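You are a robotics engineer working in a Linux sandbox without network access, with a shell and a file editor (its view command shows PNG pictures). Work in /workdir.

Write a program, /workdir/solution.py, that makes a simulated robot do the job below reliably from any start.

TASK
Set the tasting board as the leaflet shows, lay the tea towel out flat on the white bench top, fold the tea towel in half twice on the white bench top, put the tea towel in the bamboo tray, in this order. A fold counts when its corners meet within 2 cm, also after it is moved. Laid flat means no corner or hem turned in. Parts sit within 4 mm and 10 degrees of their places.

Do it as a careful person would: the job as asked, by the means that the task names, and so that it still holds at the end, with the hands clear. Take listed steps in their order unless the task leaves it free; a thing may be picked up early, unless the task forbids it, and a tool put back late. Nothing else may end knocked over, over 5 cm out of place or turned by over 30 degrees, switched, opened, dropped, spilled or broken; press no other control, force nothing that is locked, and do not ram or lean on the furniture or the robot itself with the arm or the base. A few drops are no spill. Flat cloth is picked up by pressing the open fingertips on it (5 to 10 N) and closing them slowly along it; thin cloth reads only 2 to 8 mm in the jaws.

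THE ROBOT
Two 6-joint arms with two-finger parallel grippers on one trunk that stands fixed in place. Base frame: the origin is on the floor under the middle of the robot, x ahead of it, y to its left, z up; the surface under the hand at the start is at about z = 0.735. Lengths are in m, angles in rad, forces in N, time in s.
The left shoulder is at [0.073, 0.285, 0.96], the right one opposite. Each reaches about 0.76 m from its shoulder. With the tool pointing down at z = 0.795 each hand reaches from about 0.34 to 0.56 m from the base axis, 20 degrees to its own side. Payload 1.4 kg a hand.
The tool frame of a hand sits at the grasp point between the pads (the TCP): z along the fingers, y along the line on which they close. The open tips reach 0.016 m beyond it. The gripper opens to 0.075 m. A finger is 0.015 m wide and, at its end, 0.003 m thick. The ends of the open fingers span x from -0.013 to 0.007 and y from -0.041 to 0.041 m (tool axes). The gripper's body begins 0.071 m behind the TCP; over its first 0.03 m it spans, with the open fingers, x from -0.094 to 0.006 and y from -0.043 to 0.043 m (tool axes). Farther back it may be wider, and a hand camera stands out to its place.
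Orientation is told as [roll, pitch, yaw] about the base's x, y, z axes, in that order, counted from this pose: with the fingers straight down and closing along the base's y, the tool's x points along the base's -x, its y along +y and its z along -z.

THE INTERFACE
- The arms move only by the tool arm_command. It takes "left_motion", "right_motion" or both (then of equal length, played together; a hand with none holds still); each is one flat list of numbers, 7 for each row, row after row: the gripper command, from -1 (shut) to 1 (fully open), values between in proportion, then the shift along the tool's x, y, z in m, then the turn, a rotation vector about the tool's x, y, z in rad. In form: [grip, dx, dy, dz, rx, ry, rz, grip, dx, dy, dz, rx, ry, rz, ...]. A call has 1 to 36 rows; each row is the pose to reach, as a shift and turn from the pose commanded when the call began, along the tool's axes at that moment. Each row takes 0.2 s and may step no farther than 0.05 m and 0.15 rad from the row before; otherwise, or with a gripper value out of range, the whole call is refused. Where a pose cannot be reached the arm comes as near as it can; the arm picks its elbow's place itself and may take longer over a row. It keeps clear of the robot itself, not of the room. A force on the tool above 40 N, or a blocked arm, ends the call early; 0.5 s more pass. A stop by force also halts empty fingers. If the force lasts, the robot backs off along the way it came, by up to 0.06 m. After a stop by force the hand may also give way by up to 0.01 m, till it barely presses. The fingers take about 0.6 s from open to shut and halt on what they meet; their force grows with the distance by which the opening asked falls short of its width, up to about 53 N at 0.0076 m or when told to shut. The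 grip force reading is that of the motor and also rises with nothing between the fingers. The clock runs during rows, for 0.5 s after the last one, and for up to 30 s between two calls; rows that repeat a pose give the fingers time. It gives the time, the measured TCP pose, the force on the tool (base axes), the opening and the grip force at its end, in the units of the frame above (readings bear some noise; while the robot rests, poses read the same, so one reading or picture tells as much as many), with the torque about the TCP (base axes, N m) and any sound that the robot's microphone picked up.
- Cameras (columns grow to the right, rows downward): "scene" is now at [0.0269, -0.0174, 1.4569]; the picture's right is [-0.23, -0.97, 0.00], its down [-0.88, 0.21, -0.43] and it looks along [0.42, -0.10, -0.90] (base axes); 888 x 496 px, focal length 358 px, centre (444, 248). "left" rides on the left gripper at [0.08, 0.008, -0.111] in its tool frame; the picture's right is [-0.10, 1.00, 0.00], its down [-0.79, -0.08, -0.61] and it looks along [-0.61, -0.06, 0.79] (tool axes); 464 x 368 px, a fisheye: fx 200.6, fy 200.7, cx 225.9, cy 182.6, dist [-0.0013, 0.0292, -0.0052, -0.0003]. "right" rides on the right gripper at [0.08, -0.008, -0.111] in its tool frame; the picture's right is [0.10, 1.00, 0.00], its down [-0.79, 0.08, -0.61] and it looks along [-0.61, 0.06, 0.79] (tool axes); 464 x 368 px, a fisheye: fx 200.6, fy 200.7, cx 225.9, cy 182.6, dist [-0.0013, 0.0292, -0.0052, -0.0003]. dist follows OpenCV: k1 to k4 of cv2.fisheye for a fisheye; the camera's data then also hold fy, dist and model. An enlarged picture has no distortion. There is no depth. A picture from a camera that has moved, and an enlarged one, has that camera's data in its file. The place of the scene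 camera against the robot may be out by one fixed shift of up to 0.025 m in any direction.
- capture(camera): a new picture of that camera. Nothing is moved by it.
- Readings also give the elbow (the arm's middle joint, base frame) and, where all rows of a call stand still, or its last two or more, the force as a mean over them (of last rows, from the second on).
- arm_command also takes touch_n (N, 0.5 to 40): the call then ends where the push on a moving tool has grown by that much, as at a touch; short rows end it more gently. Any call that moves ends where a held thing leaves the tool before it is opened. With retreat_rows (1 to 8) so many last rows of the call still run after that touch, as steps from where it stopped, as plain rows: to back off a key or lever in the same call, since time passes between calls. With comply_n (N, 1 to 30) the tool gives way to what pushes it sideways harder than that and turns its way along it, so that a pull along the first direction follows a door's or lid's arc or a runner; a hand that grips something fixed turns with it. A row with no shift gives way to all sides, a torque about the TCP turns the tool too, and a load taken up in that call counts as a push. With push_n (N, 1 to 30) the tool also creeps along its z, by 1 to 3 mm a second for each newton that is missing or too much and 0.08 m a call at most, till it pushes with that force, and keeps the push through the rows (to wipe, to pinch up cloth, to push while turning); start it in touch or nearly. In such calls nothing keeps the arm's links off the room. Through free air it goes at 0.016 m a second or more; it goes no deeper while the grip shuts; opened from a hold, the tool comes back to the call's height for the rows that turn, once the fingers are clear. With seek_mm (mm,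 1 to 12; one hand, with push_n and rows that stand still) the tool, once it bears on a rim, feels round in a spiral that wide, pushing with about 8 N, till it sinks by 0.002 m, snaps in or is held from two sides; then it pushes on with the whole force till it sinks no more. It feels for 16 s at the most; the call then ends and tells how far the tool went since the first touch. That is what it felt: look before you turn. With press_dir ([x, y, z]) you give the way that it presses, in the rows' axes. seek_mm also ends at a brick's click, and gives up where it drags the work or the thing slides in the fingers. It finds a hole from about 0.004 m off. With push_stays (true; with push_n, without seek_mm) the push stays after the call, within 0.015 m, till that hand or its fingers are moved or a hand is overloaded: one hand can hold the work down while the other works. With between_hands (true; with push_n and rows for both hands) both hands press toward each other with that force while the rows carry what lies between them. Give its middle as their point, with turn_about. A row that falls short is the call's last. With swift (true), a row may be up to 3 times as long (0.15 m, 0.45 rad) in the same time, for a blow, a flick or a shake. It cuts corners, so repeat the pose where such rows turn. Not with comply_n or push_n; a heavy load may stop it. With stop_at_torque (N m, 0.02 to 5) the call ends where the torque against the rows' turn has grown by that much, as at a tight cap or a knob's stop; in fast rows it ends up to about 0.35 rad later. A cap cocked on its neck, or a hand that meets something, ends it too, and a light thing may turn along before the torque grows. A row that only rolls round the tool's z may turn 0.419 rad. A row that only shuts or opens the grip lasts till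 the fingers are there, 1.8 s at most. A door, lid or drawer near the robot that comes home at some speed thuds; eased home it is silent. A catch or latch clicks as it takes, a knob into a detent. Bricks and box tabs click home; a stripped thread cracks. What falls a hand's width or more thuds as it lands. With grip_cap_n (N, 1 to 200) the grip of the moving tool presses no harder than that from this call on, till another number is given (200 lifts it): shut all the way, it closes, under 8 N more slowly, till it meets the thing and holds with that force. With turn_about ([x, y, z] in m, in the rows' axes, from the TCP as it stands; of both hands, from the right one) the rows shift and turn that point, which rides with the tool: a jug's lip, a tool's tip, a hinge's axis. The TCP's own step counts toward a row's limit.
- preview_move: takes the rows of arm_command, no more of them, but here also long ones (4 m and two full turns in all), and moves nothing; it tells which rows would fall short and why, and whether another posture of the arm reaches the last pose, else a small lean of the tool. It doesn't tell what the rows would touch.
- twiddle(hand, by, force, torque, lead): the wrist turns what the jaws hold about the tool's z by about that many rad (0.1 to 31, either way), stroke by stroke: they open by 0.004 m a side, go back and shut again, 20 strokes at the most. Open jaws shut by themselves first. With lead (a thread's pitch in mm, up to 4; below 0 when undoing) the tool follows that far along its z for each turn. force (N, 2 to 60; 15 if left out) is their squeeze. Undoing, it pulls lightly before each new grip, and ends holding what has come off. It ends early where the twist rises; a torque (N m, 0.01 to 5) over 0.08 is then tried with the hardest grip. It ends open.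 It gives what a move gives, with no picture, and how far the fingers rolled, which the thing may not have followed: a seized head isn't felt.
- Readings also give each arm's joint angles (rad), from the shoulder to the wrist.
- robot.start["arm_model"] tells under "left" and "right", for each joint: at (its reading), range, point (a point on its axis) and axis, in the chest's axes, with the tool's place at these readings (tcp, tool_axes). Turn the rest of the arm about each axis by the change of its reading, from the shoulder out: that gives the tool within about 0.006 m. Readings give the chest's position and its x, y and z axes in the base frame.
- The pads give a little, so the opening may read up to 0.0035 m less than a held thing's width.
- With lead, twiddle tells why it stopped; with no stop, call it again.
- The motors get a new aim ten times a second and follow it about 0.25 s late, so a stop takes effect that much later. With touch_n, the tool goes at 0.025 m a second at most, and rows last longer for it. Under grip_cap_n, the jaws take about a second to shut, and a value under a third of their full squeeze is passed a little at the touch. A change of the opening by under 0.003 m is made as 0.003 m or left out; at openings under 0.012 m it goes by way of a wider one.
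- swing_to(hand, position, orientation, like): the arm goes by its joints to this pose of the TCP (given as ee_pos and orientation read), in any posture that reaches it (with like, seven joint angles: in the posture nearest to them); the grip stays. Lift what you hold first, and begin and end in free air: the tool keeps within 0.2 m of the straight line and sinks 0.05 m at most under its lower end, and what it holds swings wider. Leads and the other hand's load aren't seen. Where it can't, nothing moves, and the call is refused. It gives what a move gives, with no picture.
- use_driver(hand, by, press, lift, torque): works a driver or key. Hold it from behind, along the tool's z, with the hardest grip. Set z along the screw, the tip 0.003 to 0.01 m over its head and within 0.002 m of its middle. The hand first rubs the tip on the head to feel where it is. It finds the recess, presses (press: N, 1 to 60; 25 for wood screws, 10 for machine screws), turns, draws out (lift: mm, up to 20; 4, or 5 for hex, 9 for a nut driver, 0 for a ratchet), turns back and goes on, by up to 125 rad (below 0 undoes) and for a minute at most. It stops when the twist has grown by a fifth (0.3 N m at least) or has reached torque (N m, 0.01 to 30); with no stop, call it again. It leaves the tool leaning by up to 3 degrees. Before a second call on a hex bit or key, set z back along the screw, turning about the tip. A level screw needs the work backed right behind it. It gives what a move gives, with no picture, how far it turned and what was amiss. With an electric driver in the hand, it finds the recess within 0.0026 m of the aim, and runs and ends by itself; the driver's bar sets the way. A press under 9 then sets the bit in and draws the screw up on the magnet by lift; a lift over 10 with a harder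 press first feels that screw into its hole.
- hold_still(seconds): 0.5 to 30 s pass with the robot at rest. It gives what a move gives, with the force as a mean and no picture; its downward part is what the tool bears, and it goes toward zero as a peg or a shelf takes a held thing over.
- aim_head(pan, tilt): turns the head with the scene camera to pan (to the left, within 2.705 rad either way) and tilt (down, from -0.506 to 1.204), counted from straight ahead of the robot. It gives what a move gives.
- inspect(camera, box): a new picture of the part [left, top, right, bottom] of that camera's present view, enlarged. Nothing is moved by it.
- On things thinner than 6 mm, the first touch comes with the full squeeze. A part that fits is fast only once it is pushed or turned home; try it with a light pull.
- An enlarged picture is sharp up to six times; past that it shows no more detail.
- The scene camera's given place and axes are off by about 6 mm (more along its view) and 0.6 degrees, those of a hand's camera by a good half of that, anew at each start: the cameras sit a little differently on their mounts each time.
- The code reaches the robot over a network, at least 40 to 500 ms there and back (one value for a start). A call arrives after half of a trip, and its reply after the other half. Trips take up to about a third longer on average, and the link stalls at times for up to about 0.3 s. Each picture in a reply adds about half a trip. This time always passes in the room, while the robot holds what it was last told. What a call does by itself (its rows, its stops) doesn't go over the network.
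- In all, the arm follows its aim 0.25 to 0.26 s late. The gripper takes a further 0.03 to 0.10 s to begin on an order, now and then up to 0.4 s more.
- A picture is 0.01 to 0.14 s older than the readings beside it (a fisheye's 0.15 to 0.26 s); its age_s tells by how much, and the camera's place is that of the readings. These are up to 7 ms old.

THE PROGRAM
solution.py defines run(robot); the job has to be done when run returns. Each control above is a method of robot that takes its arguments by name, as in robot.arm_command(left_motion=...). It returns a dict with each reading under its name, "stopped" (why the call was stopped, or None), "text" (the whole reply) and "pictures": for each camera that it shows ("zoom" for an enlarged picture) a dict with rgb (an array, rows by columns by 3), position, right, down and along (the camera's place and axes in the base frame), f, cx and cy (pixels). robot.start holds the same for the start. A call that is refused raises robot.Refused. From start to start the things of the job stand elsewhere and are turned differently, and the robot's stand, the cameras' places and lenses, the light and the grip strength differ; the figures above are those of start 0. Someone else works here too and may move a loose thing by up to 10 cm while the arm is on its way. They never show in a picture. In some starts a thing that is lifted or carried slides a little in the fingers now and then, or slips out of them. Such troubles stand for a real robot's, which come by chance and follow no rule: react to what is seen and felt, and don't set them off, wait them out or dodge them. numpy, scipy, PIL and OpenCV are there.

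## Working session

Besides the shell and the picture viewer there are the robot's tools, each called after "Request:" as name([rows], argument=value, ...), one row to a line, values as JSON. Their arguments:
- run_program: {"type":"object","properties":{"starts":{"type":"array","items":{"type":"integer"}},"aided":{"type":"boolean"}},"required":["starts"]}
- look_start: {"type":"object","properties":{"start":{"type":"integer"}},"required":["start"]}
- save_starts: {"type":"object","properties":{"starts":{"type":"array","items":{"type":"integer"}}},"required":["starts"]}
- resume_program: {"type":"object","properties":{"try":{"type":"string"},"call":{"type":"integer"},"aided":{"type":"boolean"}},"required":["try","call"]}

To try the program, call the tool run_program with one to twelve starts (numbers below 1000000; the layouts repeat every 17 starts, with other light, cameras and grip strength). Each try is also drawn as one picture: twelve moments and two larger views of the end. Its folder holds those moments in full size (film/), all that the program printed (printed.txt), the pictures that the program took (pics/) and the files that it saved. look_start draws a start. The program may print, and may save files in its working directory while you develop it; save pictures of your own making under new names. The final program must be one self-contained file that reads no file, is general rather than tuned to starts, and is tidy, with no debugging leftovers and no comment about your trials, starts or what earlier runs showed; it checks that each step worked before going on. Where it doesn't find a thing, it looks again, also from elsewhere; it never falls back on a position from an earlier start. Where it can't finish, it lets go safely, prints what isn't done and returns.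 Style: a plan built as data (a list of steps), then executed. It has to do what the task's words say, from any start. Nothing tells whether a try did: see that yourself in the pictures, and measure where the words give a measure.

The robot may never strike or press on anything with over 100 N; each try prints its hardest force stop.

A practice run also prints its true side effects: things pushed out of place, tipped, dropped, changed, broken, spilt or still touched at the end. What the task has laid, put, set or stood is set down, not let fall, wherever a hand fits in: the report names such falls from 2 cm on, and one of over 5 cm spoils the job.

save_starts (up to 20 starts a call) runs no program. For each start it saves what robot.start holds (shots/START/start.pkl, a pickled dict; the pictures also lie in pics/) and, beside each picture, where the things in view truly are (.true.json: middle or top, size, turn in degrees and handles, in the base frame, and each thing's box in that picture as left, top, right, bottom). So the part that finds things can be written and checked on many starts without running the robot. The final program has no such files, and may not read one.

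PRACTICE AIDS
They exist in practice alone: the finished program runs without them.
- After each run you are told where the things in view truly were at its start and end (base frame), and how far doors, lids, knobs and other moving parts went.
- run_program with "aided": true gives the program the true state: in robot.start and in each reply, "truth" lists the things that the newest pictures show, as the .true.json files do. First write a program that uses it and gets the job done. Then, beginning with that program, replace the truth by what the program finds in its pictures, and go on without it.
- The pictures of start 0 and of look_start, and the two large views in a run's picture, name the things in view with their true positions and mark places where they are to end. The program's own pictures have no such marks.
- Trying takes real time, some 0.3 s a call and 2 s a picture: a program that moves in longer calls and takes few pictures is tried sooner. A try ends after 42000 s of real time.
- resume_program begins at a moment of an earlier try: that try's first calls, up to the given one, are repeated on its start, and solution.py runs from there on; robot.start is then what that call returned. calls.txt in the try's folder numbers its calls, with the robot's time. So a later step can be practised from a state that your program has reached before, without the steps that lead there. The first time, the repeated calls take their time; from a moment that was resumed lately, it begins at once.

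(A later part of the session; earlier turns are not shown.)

```bash
cd /workdir; cat src/k_folds.py src/z_plan.py
```

```text
# ---------------------------------------------------------------- folding the towel and putting it away

TILT = 0.8  # how far the fingers point back as they lay a crease down

# How a fold is made: the layers that it starts from; for both ends of its crease, the pinch's opening and how far inside
# the outline it is; the opening at which the fingers stop pressing, their force and their leeway; how far the hems hang
# over the bench, and how high the fingertips end.
Fold = namedtuple("Fold", "layers openings insets gathered force within clear end")
FIRST_FOLD = Fold(1, (0.039, 0.039), (0.009, 0.009), 0.012, 7.0, 0.002, 0.035, 0.005)
SECOND_FOLD = Fold(2, (0.039, 0.067), (0.018, 0.018), 0.012, 10.0, 0.002, 0.035, 0.007)

# Where the held towel is to be: the place of the fingertips' middle, its turn since it was taken, and the fingers' tilt.
Stage = namedtuple("Stage", "point turn tilt")


def middle_of(pinches):
    return np.mean([each.nip.spot for each in pinches.values()], 0)


def held_poses(job, room, pinches, stage):
    """By hand, the strain and the pose at a stage."""
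    spin, middle, widest = rot(UP * stage.turn), middle_of(pinches), max(each.nip.opening for each in pinches.values())
    points = {hand: stage.point + spin @ at(each.nip.spot - middle, 0) + (widest - each.nip.opening) / 2 * rot(1.7 * stage.tilt) @ UP
              for hand, each in pinches.items()}
    return {hand: holding_at(job, room, hand, points[hand], rot(stage.tilt) @ spin @ each.tool.R) for hand, each in pinches.items()}


def move_held(job, pinches, stages, pace=0.02, turn=0.11):
    room = Room(job.blocks(tray_open=True))
    poses = [held_poses(job, room, pinches, stage) for stage in stages]
    haul(job, {hand: [each[hand][1] for each in poses] for hand in pinches}, pace=pace, turn=turn)


def laying_stages(fold, goal, way, turn):
    """The stages that trail the doubled towel down, going this way, till the fingertips are at the goal."""
    length, tilt = (TOWEL_SIDE - max(fold.openings)) / 2, TILT * np.cross(UP, way)
    steps = ((0.2, length + fold.clear, 0.0), (0.1, length + fold.clear - 0.07, 0.3), (0.062, 0.05, 0.75),
             (0.03, fold.end + 0.012, 1.0), (0.015, fold.end + 0.002, 1.0), (0.0, fold.end, 1.0))
    return [Stage(at(goal - back * way[:2], BENCH_Z + rise), turn, share * tilt) for back, rise, share in steps]


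def choose_lay(job, fold, pinches, width, way, turn, goals):
    """The stages for the goal, among these with their costs, that has most room for the towel and suits the arms best."""
    solid, room, best = Room(job.blocks()), Room(job.blocks(tray_open=True)), (np.inf, None)

    def crowding(goal):
        corners = np.array([goal + ahead * way[:2] + side * width / 2 * across(way)
                            for ahead, side in ((0.025, -1), (0.025, 1), (-0.2, 1), (-0.2, -1))])
        border = lifted(border_of(corners), BENCH_Z)
        return 30 * (max(0.035 - solid.distance(border).min(), 0) + max(0.03 + beyond_edge(job.bench, BENCH_HALF, border).max(), 0))

    for cost, goal in sorted(((cost + crowding(goal), goal) for cost, goal in goals), key=lambda option: option[0]):
        if cost >= best[0]:
            break
        stages = laying_stages(fold, goal, way, turn)
        checks = ((stages[0], 0.3), (stages[-1], 1.0), (stages[-1]._replace(point=stages[-1].point + 0.04 * way), 0.5))
        for stage, weight in checks:
            strains, poses = zip(*held_poses(job, room, pinches, stage).values())
            cost += weight * sum(strains) + 40 * max(0.015 - arms_gap(dict(zip(pinches, poses)), HOLDING_BALLS), 0)
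        best = min(best, (cost, stages), key=lambda option: option[0])
    dbg("lay plan", best[0], best[1][-1].point, way, turn)
    return best[1]


def fold_by_crease(job, cloth, fold, pinches, stages, way):
    """Lifts the towel by the line of its crease, so that the halves hang together, and trails them down."""
    first, level = stages[0], np.zeros(3)
    start, top = at(middle_of(pinches), BENCH_Z), at(middle_of(pinches), first.point[2])
    pinch(job, cloth, pinches, fold.force, fold.within, fold.layers)
    move_held(job, pinches, [Stage(start + share * (top - start), 0.0, level) for share in (0.3, 0.65, 1.0)])
    dbg("TRUE", "hung", [job.hand_view(hand) and 0 for hand in pinches])
    move_held(job, pinches, [Stage(top + share * (first.point - top), share * first.turn, level) for share in (0.33, 0.66, 1.0)])
    job.rig.call("hold_still", seconds=1.0)
    dbg("TRUE", "ready")
    move_held(job, pinches, stages[1:], [SWEEP, 0.035, 0.02, 0.012, 0.012], 0.25)
    dbg("TRUE", "laid", [job.rig.pose(h).R[:, 2].round(2).tolist() for h in pinches])
    slip_out(job, pinches, [0.045 * way + 0.006 * UP], 0.01 + 0.002 * fold.layers)
    job.folds.append(way[:2])


def crease_nips(fold, ends):
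    """By hand, the nips on the line between two points of the outline."""
    line = unit(ends[1] - ends[0])
    hands = ("right", "left") if line[1] > 0 else ("left", "right")
    return {hand: [Nip(end + side * inset * line, across(line), opening, gathered=fold.gathered)]
            for hand, end, side, inset, opening in zip(hands, ends, (1, -1), fold.insets, fold.openings)}


def fold_across(job, cloth, fold, ends):
    """Folds the towel along the line through two points, and lays it down with the crease toward the robot."""
    middle, line = ends.mean(0), unit(ends[1] - ends[0])
    ends = [cloth.edge_toward(middle, side * line) for side in (-1, 1)]
    pinches, way = checked_pinches(job, crease_nips(fold, ends)), -job.place.R[:, 0]
    if not pinches:
        return False
    dbg("crease pinches", *[(h, p.nip.spot.round(3).tolist(), p.tool.R[:, 2].round(2).tolist(), round(tool_yaw(p.tool), 2), round(p.ease, 2)) for h, p in pinches.items()])
    goals = [(3 * norm(np.subtract(offset, [-0.02, 0])), job.place([*offset, 0])[:2])
             for offset in itertools.product(np.arange(-0.06, 0.03, 0.015), np.arange(-0.04, 0.07, 0.02))]
    turn = wrap(2 * (bearing(way) - bearing(across(line)))) / 2
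    fold_by_crease(job, cloth, fold, pinches, choose_lay(job, fold, pinches, TOWEL_SIDE / fold.layers, way, turn, goals), way)
    return True


def fold_once(job):
    cloth = look_at_towel(job)
    square = cloth.square(job.place.yaw)
    if not lies_flat(cloth.gaps(square), 0.006):
        raise Undone("the towel doesn't lie flat")
    ends = middles_of(square)[[0, 2]]
    if not fold_across(job, cloth, FIRST_FOLD._replace(**V["f1"]), ends):
        slide_towel(job, cloth, 1, [(wrap(job.place.yaw + np.pi / 2 - bearing(ends[1] - ends[0])), job.place.p[:2])])
        raise Trouble("the towel had to be moved within reach")


def look_at_folded(job):
    """Checks that the towel lies as the folds should have left it.

    Gives the towel, its outline's corners, the number of the side that is the last crease, and the way out across that."""
    cloth = look_at_towel(job, 2 * len(job.folds))
    quad = cloth.quad()
    crease = np.argmax(-np.array([across(side) for side in unit(np.roll(quad, -1, 0) - quad)]) @ job.folds[-1])
    job.folds[-1] = -across(unit(quad[crease - 3] - quad[crease]))
    sides = np.roll(sides_of(quad), -crease)
    wanted = TOWEL_SIDE * np.array([1.0, 0.5, 1.0, 0.5] if len(job.folds) == 1 else [0.5] * 4)
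    dbg("FOLDED", len(job.folds), sides, sides_of(cloth.box()), cloth.misses(np.roll(quad, -crease, 0)), cloth.area / TOWEL_SIDE ** 2)
    if np.abs(sides - wanted).max() > V["neat"]:
        raise Undone("the corners of the folded towel don't meet")
    return cloth, quad, crease, job.folds[-1]


def press_crease(job):
    """Presses the fingertips on the first crease, which the fold leaves standing up."""
    cloth, quad, crease, out = look_at_folded(job)
    for share in (0.21, 0.79):
        spot = quad[crease] + share * (quad[crease - 3] - quad[crease]) - V["crease_in"] * out
        pinches = easiest_pinch(job, [Nip(spot, across(out), FULL_OPENING)])
        if pinches:
            press_on(job, cloth, pinches, 9.0, 0.01, 2)
            job.rig.call("hold_still", seconds=V["hold"])
            lift_off(job, pinches)


def turn_lengthwise(job):
    """Slides the doubled towel to where both hands can take its middle, with an end toward the robot."""
    cloth, _, _, out = look_at_folded(job)

    def ease(spot):
        offset, angle = spot
        middle, line = job.place([*offset, 0])[:2], heading(job.place.yaw + np.pi / 2 + angle)
        ends = middle + np.outer([-1, 1], TOWEL_SIDE / 4 * line)
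        return ease_of(plan_pinches(job, crease_nips(SECOND_FOLD, ends))) - 2 * norm(offset) - 0.3 * abs(angle)

    offset, angle = max(itertools.product(itertools.product((-0.025, 0.0, 0.025), (-0.03, 0.0, 0.03)), (-0.3, 0.0, 0.3)), key=ease)
    turns = wrap(job.place.yaw + angle + np.array([-0.5, 0.5]) * np.pi - bearing(out))
    dbg("lengthwise", offset, angle)
    slide_towel(job, cloth, 2, [(turn, job.place([*offset, 0])[:2]) for turn in turns if abs(turn) < 2.2])


def fold_again(job):
    cloth, quad, crease, out = look_at_folded(job)
    ends = middles_of(quad)[[crease, crease - 2]]
    if abs(out @ job.place.R[:2, 0]) > 0.55 or not fold_across(job, cloth, SECOND_FOLD._replace(**V["f2"]), ends):
        turn_lengthwise(job)
        raise Trouble("the towel had to be moved within reach")


def into_tray(job):
    """The way along one of the tray's sides that leads from the towel's place into it."""
    ways = heading(job.tray.yaw + np.arange(4) * np.pi / 2)
    return ways[np.argmax(ways @ (job.tray.p - job.place.p)[:2])]


def turn_to_tray(job):
    """Slides the folded towel in front of the tray, with its last crease toward it."""
    cloth, _, _, out = look_at_folded(job)
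    way = into_tray(job)
    slide_towel(job, cloth, 4, [(wrap(bearing(way) - bearing(out)), job.tray.p[:2] - (TRAY_HALF[0] + 0.12 + TOWEL_SIDE / 4) * way)])


def scoop(job, cloth, pinches, out):
    """Slides the lower finger of a tilted hand in under the folded towel's crease, and shuts the other one on it."""
    rig, opening = job.rig, 0.03
    (hand, each), = pinches.items()
    start = Stage(at(each.nip.spot + 0.045 * out[:2], BENCH_Z + 0.001), 0.0, TILT * np.cross(UP, out))
    shut = held_poses(job, Room(job.blocks(tray_open=True)), pinches, start)[hand][1]
    wide = shut.shifted(upper_side(shut) * opening / 2)
    job.come_to({hand: wide.shifted(0.04 * UP)}, opening)
    for height in (0.02, 0.008):
        sight_cloth(job, hand, cloth, each.nip.spot, [0.007, 0.007, 0.003])
        rig.settle(hand, wide.shifted(height * UP))
    rig.settle(hand, wide.shifted(-0.004 * UP), sink=True, press=4.0)
    dbg("TRUE", "down", (rig.pose(hand).p - wide.p) * 1e3, rig.state[hand + "_contact_force"])
    rig.offset[hand] = rig.offset[hand] + (wide.p[2] - rig.pose(hand).p[2]) * UP
    for forward in (0.0, 0.02, V["under"]):
        push_on(rig, {hand: [wide.shifted(V["hover"] * UP - forward * out)]}, pace=0.006)
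        dbg("TRUE", "round", (rig.pose(hand).p - wide.p) * 1e3, rig.state[hand + "_contact_force"])
    dbg("view", job.hand_view(hand) and 0)
    now = rig.pose(hand)
    push_on(rig, {hand: [now.shifted(-upper_side(now) * opening / 2)]}, opening=0.0, pace=0.003)
    rig.grip([hand], 0.0, rows=2, grip_cap_n=200)
    dbg("TRUE", "shut")
    if rig.width(hand) < 0.35 * LAYER:
        raise Trouble("the fingers didn't get round the folded towel")


def put_in_tray(job):
    """Takes the folded towel by its last crease and draws it low over the rim into the tray."""
    cloth, quad, crease, out = look_at_folded(job)
    way, out, edge = at(into_tray(job), 0), at(out, 0), middles_of(quad)[crease]
    pinches = plan_pinches(job, {"left": [Nip(edge - 0.028 * out[:2], out[:2], 0.03)]}) if way @ out > 0.8 else None
    if not pinches:
        turn_to_tray(job)
        raise Trouble("the towel had to be moved within reach")
    scoop(job, cloth, pinches, out)
    now, turn, tilt = tips_of(job.rig.pose("left")), wrap(bearing(way) - bearing(out)), TILT * np.cross(UP, way)
    aside = (now[:2] - cloth.box().mean(0)) @ across(out)
    goal = at(job.tray.p[:2] + (TOWEL_SIDE / 4 - 0.005) * way[:2] + aside * across(way), TRAY_FLOOR_Z + 0.007)
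    rim = at(goal - 0.185 * way, BENCH_Z + V["over"])
    move_held(job, pinches, [Stage(now + (rim - now) * [0.4, 0.4, 0.7], turn / 2, rot(-UP * turn / 2) @ tilt),
                             Stage(rim, turn, tilt), Stage(rim + 0.11 * way, turn, tilt),
                             Stage(goal - 0.02 * way + 0.018 * UP, turn, 0.8 * tilt), Stage(goal, turn, 0.6 * tilt)], 0.012)
    dbg("TRUE", "laid")
    slip_out(job, pinches, [0.012 * way + 0.012 * UP, 0.025 * way + 0.04 * UP], 0.014)


def check_tray(job):
    cloth, _, _, out = look_at_folded(job)
    dbg("TRAY", job.tray.inverse()(lifted(cloth.box(), 0))[:, :2].round(3).tolist())
    if beyond_edge(job.tray, TRAY_HALF, lifted(cloth.line, BENCH_Z)).max() > -0.005:
        slide_towel(job, cloth, 8, [(wrap(4 * (job.tray.yaw - bearing(out))) / 4, job.tray.p[:2])])
        raise Trouble("the towel had to be moved off the tray's rim")
# ---------------------------------------------------------------- the plan

def get_ready(job):
    with contextlib.suppress(Trouble, AttributeError):
        job.rig.call("aim_head", pan=0.0, tilt=1.05)
    job.survey()


def finish(job):
    job.park()


def let_go_safely(job):
    """Sets down what the hands hold and lifts them clear."""
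    rig = job.rig
    shut = [hand for hand in SIDES if hand not in job.held and rig.opening[hand] < 0.001]
    if job.place and shut:
        put_cloth_down(job, shut)
    for hand in SIDES:
        if hand in job.held and rig.width(hand) > job.held[hand].kind.width - 0.008:
            kind, held = job.held[hand]
            now = rig.pose(hand) @ held
            spots = [p for p in free_spots(job, kind) if rig.slack(hand, tool_for(job, hand, Pose(p, now.R))) > 0.3]
            stand_on_bench(job, hand, upright(min(spots, key=lambda p: norm(p - now.p), default=at(now.p, BENCH_Z)), now.yaw))
        job.held.pop(hand, None)
        if rig.pose(hand).p[2] < 0.885:
            rig.grip([hand], min(max(rig.width(hand) + 0.01, rig.opening[hand]), FULL_OPENING))
            rig.move({hand: job.rising(hand)})


# A step is tried so many times. Where it finds the work before it undone, the plan goes back to the step named by redo.
Step = namedtuple("Step", "name action arguments tries redo", defaults=((), 3, None))
SPREAD = "lay the towel out flat"
PLAN = [
    Step("look the bench over", get_ready),
    *(Step(f"put the {seat.name} in its place", place_part, (seat,), 6) for seat in SEATS),
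    Step(SPREAD, spread, tries=8),
    Step("fold the towel in half", fold_once, redo=SPREAD),
    Step("press the crease flat", press_crease, redo=SPREAD),
    Step("turn the towel lengthwise", turn_lengthwise, redo=SPREAD),
    Step("fold the towel in half again", fold_again, redo=SPREAD),
    Step("turn the towel to the tray", turn_to_tray, redo=SPREAD),
    Step("put the towel in the tray", put_in_tray, tries=4, redo=SPREAD),
    Step("check the towel in the tray", check_tray),
    Step("take the hands clear", finish),
]
FRESH_STARTS = 6


def carry_out(job, step):
    for _ in range(step.tries):
        try:
            step.action(job, *step.arguments)
            return True
        except Trouble as trouble:
            print(f"{step.name}: {trouble}")
            with contextlib.suppress(Trouble):
                let_go_safely(job)
            if isinstance(trouble, Undone):
                break
    return False


def run(robot):
    job, names = Job(robot), [step.name for step in PLAN]
    number, fresh_starts = 0, FRESH_STARTS
    while number < len(PLAN):
        step = PLAN[number]
        dbg("STEP", step.name)
        if carry_out(job, step):
            number += 1
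        elif step.redo and fresh_starts:
            number, fresh_starts = names.index(step.redo), fresh_starts - 1
        else:
            print("Not done:", "; ".join(names[number:]))
            return
    print("Done.")
```

```bash
cd /workdir; cat src/h_cloth.py src/f_world.py
```

```text
# ---------------------------------------------------------------- seeing the towel

TOWEL_SIDE = 0.292
SQUARE = np.array([[-1, -1], [1, -1], [1, 1], [-1, 1]])  # near right, far right, far left, near left

# Where the towel falls short of lying flat: the point that it should reach, the way out to there, how far that is,
# and how much of a corner's tip is missing.
Gap = namedtuple("Gap", "point way size cut")
# A point of the towel's outline, the directions of its two legs, and how much it looks like a corner of the hem.
Corner = namedtuple("Corner", "point back ahead trust index")


def cloth_points(view, bench):
    """The places on the bench that the towel covers in a picture by the scene camera."""
    chart = Chart(WORK_MIDDLE, 0.75, 0.004)
    mask = (chart.draw(view, is_cloth(view)) > 0.5) & (beyond_edge(bench, BENCH_HALF, chart.points) < 0.02)
    found = blobs(closed(opened(mask, 1), 3), 0.003 / chart.cell ** 2)
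    if not found:
        raise Trouble("the tea towel isn't in view")
    return chart.points[found[0]]


def fit_line(points):
    """The middle of points, the direction of their line from the first to the last, and their spread about it."""
    middle = points.mean(0)
    _, spread, axes = np.linalg.svd(points - middle, full_matrices=False)
    return middle, axes[0] * np.sign(axes[0] @ (points[-1] - points[0])), spread[1] / math.sqrt(len(points))


def cross(a, b):
    return a[..., 0] * b[..., 1] - a[..., 1] * b[..., 0]


class Cloth:
    """The towel in an enlarged picture, drawn from above. line: its outline, counterclockwise, 1 mm a step."""

    def __init__(self, view, points, z=BENCH_Z + 0.001):
        low, high = points.min(0), points.max(0)
        self.chart = chart = Chart((low + high) / 2, (high - low).max() / 2 + 0.04, 0.001, z)
        teal = chart.draw(view, np.maximum(view.teal, 0))
        self.mask = ndimage.binary_fill_holes(blobs(teal > 0.4 * np.median(teal[opened(teal > 0.05, 2)]), 100)[0])
        self.shade = np.log(chart.draw(view, view.light) + 0.02)
        self.depth = ndimage.distance_transform_edt(self.mask).astype(np.float32) * chart.cell
        self.area = self.mask.sum() * chart.cell ** 2
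        self.middle = chart.points[self.mask].mean(0)[:2]
        line = ndimage.gaussian_filter1d(chart.place(outline(self.mask)), 1.2, axis=0, mode="wrap")
        if cv2.contourArea(line.astype(np.float32), True) < 0:
            line = line[::-1]
        run = np.concatenate([[0], np.cumsum(norm(np.roll(line, -1, 0) - line))])
        steps = np.arange(0, run[-1], 0.001)
        self.line = np.stack([np.interp(steps, run[:-1], column, period=run[-1]) for column in line.T], 1)

    def inset(self, point, depth):
        """The nearest place to a point that lies so far inside the outline."""
        places = self.chart.points[np.abs(self.depth - depth) < self.chart.cell][:, :2]
        return places[np.argmin(norm(places - point))]

    def depth_at(self, points):
        return self.chart.read(self.depth, points)

    def edge_toward(self, point, way):
        """Where the outline is met, going this way from a point inside it."""
        points = point + np.outer(np.arange(0, TOWEL_SIDE, 0.0005), way)
        return points[np.argmax(self.depth_at(points) < 0.0005)]

    def stretch(self, first, last):
        """The outline's points from one index to another."""
        return self.line[np.arange(first, last, 1 if last > first else -1) % len(self.line)]

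    def corners(self):
        """The points where the outline turns sharply outward."""
        back, ahead = (unit(np.roll(self.line, k, 0) - self.line) for k in (10, -10))
        angles = np.arctan2(cross(ahead, back), np.sum(ahead * back, 1)) % (2 * np.pi)
        sharpest = (angles == ndimage.minimum_filter1d(angles, 25, mode="wrap")) & (angles < 2.5)
        return [max((self.corner_at(index, *legs) for legs in itertools.permutations((30, 30, 12), 2)), key=lambda c: c.trust)
                for index in np.flatnonzero(sharpest)]

    def corner_at(self, index, behind, before):
        """A hem's corner is square and sharp, has straight legs and lies flat, so that it is evenly lit."""
        a, back, bent_a = fit_line(self.stretch(index - 3, index - behind))
        b, ahead, bent_b = fit_line(self.stretch(index + 3, index + before))
        tip = self.line[index]
        angle = math.atan2(cross(ahead, back), ahead @ back)
        meeting = a + back * cross(b - a, ahead) / cross(back, ahead) if 0.3 < angle < 2.6 else tip + 0.01
        wedge = np.linspace(0.25e-3, 1e-3, 8)
        shade = self.chart.read(self.shade, tip + wedge[:, None, None] * behind * back + wedge[:, None] * before * ahead)
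        flaws = np.array([(angle - np.pi / 2) / 0.2, (bent_a + bent_b) / 0.0014, norm(meeting - tip) / 0.003,
                          shade.std() / 0.06, float(behind != before)])
        return Corner(meeting if norm(meeting - tip) < 0.004 else tip, back, ahead, 1 / (1 + flaws @ flaws / 2), index)

    def bow(self, a, b):
        """How far the outline from one corner on to another strays from the straight line between them."""
        points = self.stretch(a.index, a.index + (b.index - a.index) % len(self.line))
        return np.abs(cross(points - a.point, unit(b.point - a.point))).max()

    def edge_near(self, point, reach):
        """The outline round a point, with that point as its origin."""
        along = lifted(unit(np.roll(self.line, -3, 0) - np.roll(self.line, 3, 0)), 0.0)
        edge = Edge(lifted(self.line - point[:2], 0.0), along, np.cross(along, UP), "teal", 0.03)
        return part_of(edge, (norm(edge.points) < reach) & (np.arange(len(along)) % 3 == 0))

    def box(self):
        """The smallest rectangle round the outline: its corners, counterclockwise."""
        corners = cv2.boxPoints(cv2.minAreaRect(self.line.astype(np.float32))).astype(float)
        return corners if cv2.contourArea(corners.astype(np.float32), True) > 0 else corners[::-1]

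    def quad(self):
        """The corners, counterclockwise, where the lines along the outline's four sides meet."""
        box, lines = self.box(), []
        for a, b in zip(box, np.roll(box, -1, 0)):
            share, inset = (self.line - a) @ (b - a) / norm(b - a) ** 2, cross(unit(b - a), self.line - a)
            points = self.line[(np.abs(share - 0.5) < 0.38) & (inset < 0.03)].astype(np.float32)
            fit = cv2.fitLine(points, cv2.DIST_L1, 0, 1e-5, 1e-4)[:, 0] if len(points) > 20 else [*unit(b - a), *a]
            lines.append(np.reshape(fit, (2, 2)).astype(float))
        return np.array([p + u * cross(q - p, v) / cross(u, v) for (u, p), (v, q) in zip(np.roll(lines, 1, 0), lines)])

    def square(self, yaw, turned_in=None):
        """The corners that the towel would have if it lay flat, in the order of SQUARE for a heading near yaw.

        turned_in is the number of a side whose hem is known to be turned in."""
        points, box = self.line[::5], self.box()
        yaw += wrap(4 * (bearing(box[1] - box[0]) - yaw)) / 4

        def corners(values):
            turn, shear = yaw + 5 * values[2], 3 * values[3]
            return values[:2] + TOWEL_SIDE / 2 * SQUARE @ [heading(turn + shear), heading(turn + np.pi / 2 - shear)]

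        def cost(values):
            outside = -insets(corners(values), points)
            touch = np.exp(-(outside.max(0) / 0.004) ** 2) * (outside.argmax(0) != turned_in)
            return (np.clip(outside.max(0) / 0.004 - 0.5, 0, 3) ** 2 - touch).mean() + (values[3] / 0.05) ** 2

        starts = [np.append(box[np.argmax(box @ offset)] - offset, [0, 0]) for offset in corners(np.zeros(4))]
        fits = [minimize(cost, start, method="Nelder-Mead", options={
            "initial_simplex": start + 0.005 * np.eye(5, 4), "xatol": 2e-4, "fatol": 1e-3}) for start in starts]
        return corners(min(fits, key=lambda fit: fit.fun).x)

    def gaps(self, square):
        """The gaps at the four corners of a square, then at the middles of its sides."""
        gaps, sides = [], unit(np.roll(square, -1, 0) - square)
        for number, point in enumerate([*square, *middles_of(square)]):
            nearest, out = self.line[np.argmin(norm(self.line - point))], unit(point - square.mean(0))
            size, cut = norm(point - nearest) * (self.depth_at(point) < 0.0005), 0.0
            if number < 4:
                axes = np.array([sides[number - 1], -sides[number]])
                reached = (self.line[norm(self.line - nearest) < 0.03] @ axes.T).max(0)
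                cut = self.misses([np.linalg.solve(axes, reached)])[0]
            gaps.append(Gap(point, unit(point - nearest + 0.012 * out), size, cut))
        return gaps

    def misses(self, points):
        """How far points lie from the outline."""
        return norm(np.asarray(points)[:, None] - self.line).min(1)


def sides_of(polygon):
    return norm(np.roll(polygon, -1, 0) - polygon)


def middles_of(polygon):
    return (polygon + np.roll(polygon, -1, 0)) / 2


def insets(polygon, points):
    """How far points lie inside each side of a counterclockwise polygon."""
    return cross(unit(np.roll(polygon, -1, 0) - polygon)[:, None], points - polygon[:, None])
# ---------------------------------------------------------------- what is where

BRISK = {"pace": 0.044, "turn": 0.135}
OPEN_HAND = hand_balls(0.05)


def parked(hand):
    return Pose(np.array([0.06, 0.56 * SIDES[hand], 0.97]), tool_axes(1.5 * SIDES[hand]))


def part_blocks(part):
    pose, kind = upright(part.pose.p, part.pose.yaw), part.kind
    base = pose.p[2]
    if kind is LID:
        return [Block(pose, np.zeros(2), kind.radius, base + 0.013), Block(pose, np.zeros(2), 0.007, base + kind.height)]
    blocks = [Block(pose, np.zeros(2), kind.radius, base + kind.height)]
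    if kind is POT:
        blocks.append(Block(pose, np.array([0.048, 0.0]), 0.005, base + 0.045))
    return blocks


class Job:
    """The robot and what is known of the bench."""

    def __init__(self, robot):
        self.rig = Rig(robot)
        self.scene = None  # the last picture of the whole bench
        self.bench = self.board = self.leaflet = self.tray = None
        self.placed = {}  # by seat name: the part's pose in the board's axes
        self.loose, self.cloth_blocks = [], []
        self.held = {}  # by hand: the part in it, posed in the tool's axes
        self.tuned = set()  # the hands whose cameras have been set against their fingers
        self.sighted = set()  # the hands that have been set right by the board or the tray
        self.failed = []  # ways of taking hold that came to nothing
        self.outer = {}  # by hand that holds the towel's edge: the side of the outer finger along the tool's y
        self.place = None  # where the towel is laid out; x points away from the robot
        self.folds = []  # for each fold, the way from the loose edges to its crease
        self.chance = np.random.default_rng(0)

    def blocks(self, without=None, tray_open=False):
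        blocks = [*ROBOT_BLOCKS, Block(self.board, BOARD_HALF, 0.0, BOARD_Z)]
        if self.leaflet:
            blocks.append(self.leaflet)
        if self.tray and tray_open:
            wall = upright([TRAY_HALF[0] - 0.004, 0, 0])
            blocks += [Block(self.tray @ upright([0, 0, 0], side * np.pi / 2) @ wall, np.array([0.004, TRAY_HALF[1]]), 0.0,
                             TRAY_RIM_Z) for side in range(4)]
        elif self.tray:
            blocks.append(Block(self.tray, TRAY_HALF, 0.0, TRAY_RIM_Z))
        return blocks + [block for part in self.on_board() + self.loose if part is not without
                         for block in part_blocks(part)]

    def on_board(self):
        return [Part(seat.kind, self.board @ self.placed[seat.name]) for seat in SEATS if seat.name in self.placed]

    def in_open(self, point, margin):
        """Whether a point is on the bench, and neither on nor behind the leaflet."""
        behind = self.leaflet and beyond_edge(self.leaflet.pose @ upright([0.3, 0, 0]),
                                              self.leaflet.half + [0.31, 0.1], point) < 0
        return beyond_edge(self.bench, BENCH_HALF, point) < -margin and not behind

    def over(self, hand, pose, z, least=0.05):
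        """A pose at a height over another, drawn in till it is in reach and clear of the leaflet."""
        pose = drawn_in(self.rig, hand, pose.at_height(z), least)
        for _ in range(24 if self.leaflet else 0):
            if Room([self.leaflet]).gap(pose, OPEN_HAND) > 0.02:
                break
            pose = pose.shifted(-0.005 * at(heading(facing_out(hand, pose.p)), 0))
        return pose

    def round_to(self, hand, a, b):
        """The way of an empty hand between two poses well over the bench."""
        return [self.over(hand, pose, pose.p[2], 0.0) for pose in way_round(self.rig, hand, a, b)]

    def rising(self, hand):
        """The way that lifts an empty hand well over the things on the bench."""
        pose = self.rig.pose(hand)
        return [self.over(hand, pose, z) for z in (0.83, 0.9) if z > pose.p[2] + 0.015] or [pose]

    def park(self, wanted=SIDES):
        """Takes the arms out of the scene camera's view."""
        rig = self.rig
        hands = [hand for hand in wanted if norm(rig.pose(hand).p - parked(hand).p) > 0.05]
        for hand in [hand for hand in hands if not rig.elbow_up(hand)]:
            rig.swing(hand, parked(hand))
            hands.remove(hand)
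        ways = {hand: self.rising(hand) for hand in hands}
        if ways:
            rig.move({hand: way + self.round_to(hand, way[-1], parked(hand)) for hand, way in ways.items()}, **BRISK)
        for hand in [hand for hand in wanted if hand in rig.unsure]:
            rig.swing(hand, parked(hand))

    def way_to(self, hand, pose):
        """The way of an empty hand to well over a pose."""
        up = self.rising(hand)
        return up + self.round_to(hand, up[-1], self.over(hand, pose, max(pose.p[2], 0.9), 0.3))

    def parted(self, poses):
        """Poses of the hands, moved aside toward their shoulders as far as it takes for them to rise and turn freely."""
        balls, room = hand_balls(0.04), Room(self.blocks())
        for _ in range(15 if len(poses) > 1 else 0):
            if arms_gap(poses, balls) > 0.06:
                break
            steps = {hand: pose.shifted(0.01 * at(unit((shoulder(hand) - pose.p)[:2] + [0.25, 0]), 0))
                     for hand, pose in poses.items()}
            poses = {hand: step if room.gap(step, balls) > 0.015 and self.rig.slack(hand, step) > 0.02 else poses[hand]
                     for hand, step in steps.items()}
        return poses

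    def come_to(self, goals, opening):
        """Brings empty hands down to poses from above."""
        rig, aside = self.rig, self.parted(goals)
        rig.move({hand: self.way_to(hand, pose) for hand, pose in aside.items()}, opening, **BRISK)
        rig.move({hand: [self.over(hand, pose, max(pose.p[2], 0.84), 0.02), pose] + [goals[hand]] * (aside is not goals)
                  for hand, pose in aside.items()})

    def survey(self):
        """Looks the bench over with the arms out of the way; gives the picture."""
        rig = self.rig
        self.park()
        view = self.scene = rig.look("scene")
        if self.tray is None:
            tray, score = find_tray(view, WORK_MIDDLE, 0.75, [])
            self.tray = levelled(tray, BENCH_Z) if score > 0.75 else None
        board, close = board_in_scene(rig, view, self.tray)
        if self.board is None:
            rig.shift_camera("scene", [view, close], UP * (BOARD_Z - board.p[2]))
            board = board.at_height(BOARD_Z)
            self.bench = find_bench(view, robot_mask(rig, view))
            self.placed = {seat.name: seat.place for seat in seats_filled(close, board)}
        else:
            board = Pose(close.on_level(close.project(board.p), BOARD_Z), board.R)
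        self.board = levelled(board, BOARD_Z)
        self.leaflet = find_leaflet(view, self.bench, self.board) or self.leaflet
        others = [block for block in (Block(self.board, BOARD_HALF, 0.0, BOARD_Z), self.leaflet) if block]
        tray, score = find_tray(view, WORK_MIDDLE, 0.75, others)
        if score > 0.55:
            self.tray = levelled(tray, BENCH_Z)
        self.cloth_blocks = self.heap_blocks(view)
        self.loose = self.loose_parts(view) if len(self.placed) < len(SEATS) else []
        dbg("survey", self.board.p, np.degrees(self.board.yaw), list(self.placed), *[(p.kind.name, p.pose.p.round(3).tolist()) for p in self.loose])
        return view

    def heap_blocks(self, view):
        """Posts that stand for the crumpled towel."""
        chart = Chart(WORK_MIDDLE, 0.6, 0.005, BENCH_Z + 0.01)
        cloth = (chart.draw(view, is_cloth(view)) > 0.5) & (beyond_edge(self.bench, BENCH_HALF, chart.points) < -0.02)
        depth = ndimage.distance_transform_edt(opened(cloth, 1))[::4, ::4] * chart.cell
        return [Block(upright(point), np.zeros(2), 0.011, BENCH_Z + min(0.02 + inset, 0.055))
                for point, inset in zip(chart.points[::4, ::4][depth > 0], depth[depth > 0])]

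    def loose_parts(self, view):
        parts = []
        for kind in (POT, LID, CUP):
            for spot in spots_of(kind, view, WORK_MIDDLE, 0.75):
                taken = any(norm(spot - part.pose.p[:2]) < 0.033 for part in self.on_board() + parts)
                if taken or not self.in_open(spot, 0.005):
                    continue
                base = BOARD_Z - 0.002 if beyond_edge(self.board, BOARD_HALF, spot) < 0 else BENCH_Z
                middle = view.on_level(view.project(at(spot, BENCH_Z + 0.7 * kind.height)), base + 0.7 * kind.height)
                close = self.rig.zoom("scene", view, middle + 0.065 * np.concatenate([np.eye(3), -np.eye(3)]))
                fit = fit_part(kind.edges, close, upright(at(middle, base)), [0.005, 0.005, 0.0005], 0.01)
                if fit.share > 0.5:
                    pose = spout_turn(close, fit.pose, np.arange(-3.1, 3.2, 0.1)) if kind is POT else fit.pose
                    parts.append(Part(kind, levelled(pose, base)))
                else:
                    dbg("not a", kind.name, spot, fit.share)
        return parts

    def hand_view(self, hand):
        """A picture by a hand's camera, whose place is set against the fingertips at the first chance."""
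        rig = self.rig
        view = rig.look(hand)
        if hand not in self.tuned and hand not in self.held and rig.width(hand) > 0.03:
            tool = rig.pose(hand)
            fit = fit_pose([view], lambda eye, reach: finger_edges(rig.width(hand)), tool,
                           [0.004, 0.004, 0.004, 0, 0, 0], [0.006, 0.004, 0.002, 0.001])
            dbg("fingers", hand, tool.inverse()(fit.pose.p), fit.share)
            if fit.share > 0.7:
                rig.shift_camera(hand, [view], tool.p - fit.pose.p)
                self.tuned.add(hand)
        return view

    def finger_mask(self, hand, view):
        tool = self.rig.pose(hand)
        return view.covered([tool(cloud) for cloud in finger_clouds(self.rig.width(hand))], 2).astype(np.float32)

    def sight_board(self, hand, view, parts=()):
        """Sets a hand right by the board as its camera sees it; True if the board is not where it was."""
        hidden = np.maximum(not_board(view), view.covered([part.pose(part.kind.body) for part in parts], 3))
        seen = sight_slab(view, self.board, BOARD_HALF, board_edges, hidden)
        moved = norm(seen.p - self.board.p) > 0.035 or abs(wrap(seen.yaw - self.board.yaw)) > 0.17
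        if moved:
            self.board = levelled(seen, BOARD_Z)
        self.rig.register(hand, [view], seen, self.board)
        self.sighted.add(hand)
        return moved

    def sight_tray(self, hand, view):
        """Sets a hand right by the tray as its camera sees it."""
        rim = self.tray.at_height(TRAY_RIM_Z)
        seen = sight_slab(view, rim, TRAY_HALF, tray_edges, not_board(view))
        if norm(seen.p - rim.p) > 0.04:
            raise Trouble("the tray isn't where it was")
        self.rig.register(hand, [view], seen, rim)
        self.sighted.add(hand)


def sight_slab(view, guess, half, edges, hidden):
    """The pose of the board or the tray in a picture by a hand's camera."""
    def fitted(start, reaches):
        return fit_pose([view], edges, start, [0.012, 0.012, 0.008, 0.04, 0.04, 0.08],
                        [*reaches, 0.006, 0.003, 0.002, 0.001], [hidden])

    fit = fitted(guess, [])
    if fit.share < 0.75:
        chart = Chart(guess.p, 0.27, 0.004, guess.p[2])
        rough, _ = find_slab(chart, wood_evidence(view, chart), half, guess.yaw + np.arange(-0.6, 0.61, 0.06))
        fit = max(fit, *(fitted(start, reaches) for start in (guess, rough) for reaches in ([0.012], [0.02, 0.012])),
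                  key=lambda f: f.share)
    dbg("slab seen", (fit.pose.p - guess.p) * 1e3, np.degrees(rotvec(fit.pose.R @ guess.R.T)), fit.share)
    if fit.share < 0.5:
        raise Trouble("the hand's camera doesn't show the board or the tray clearly")
    return fit.pose
```

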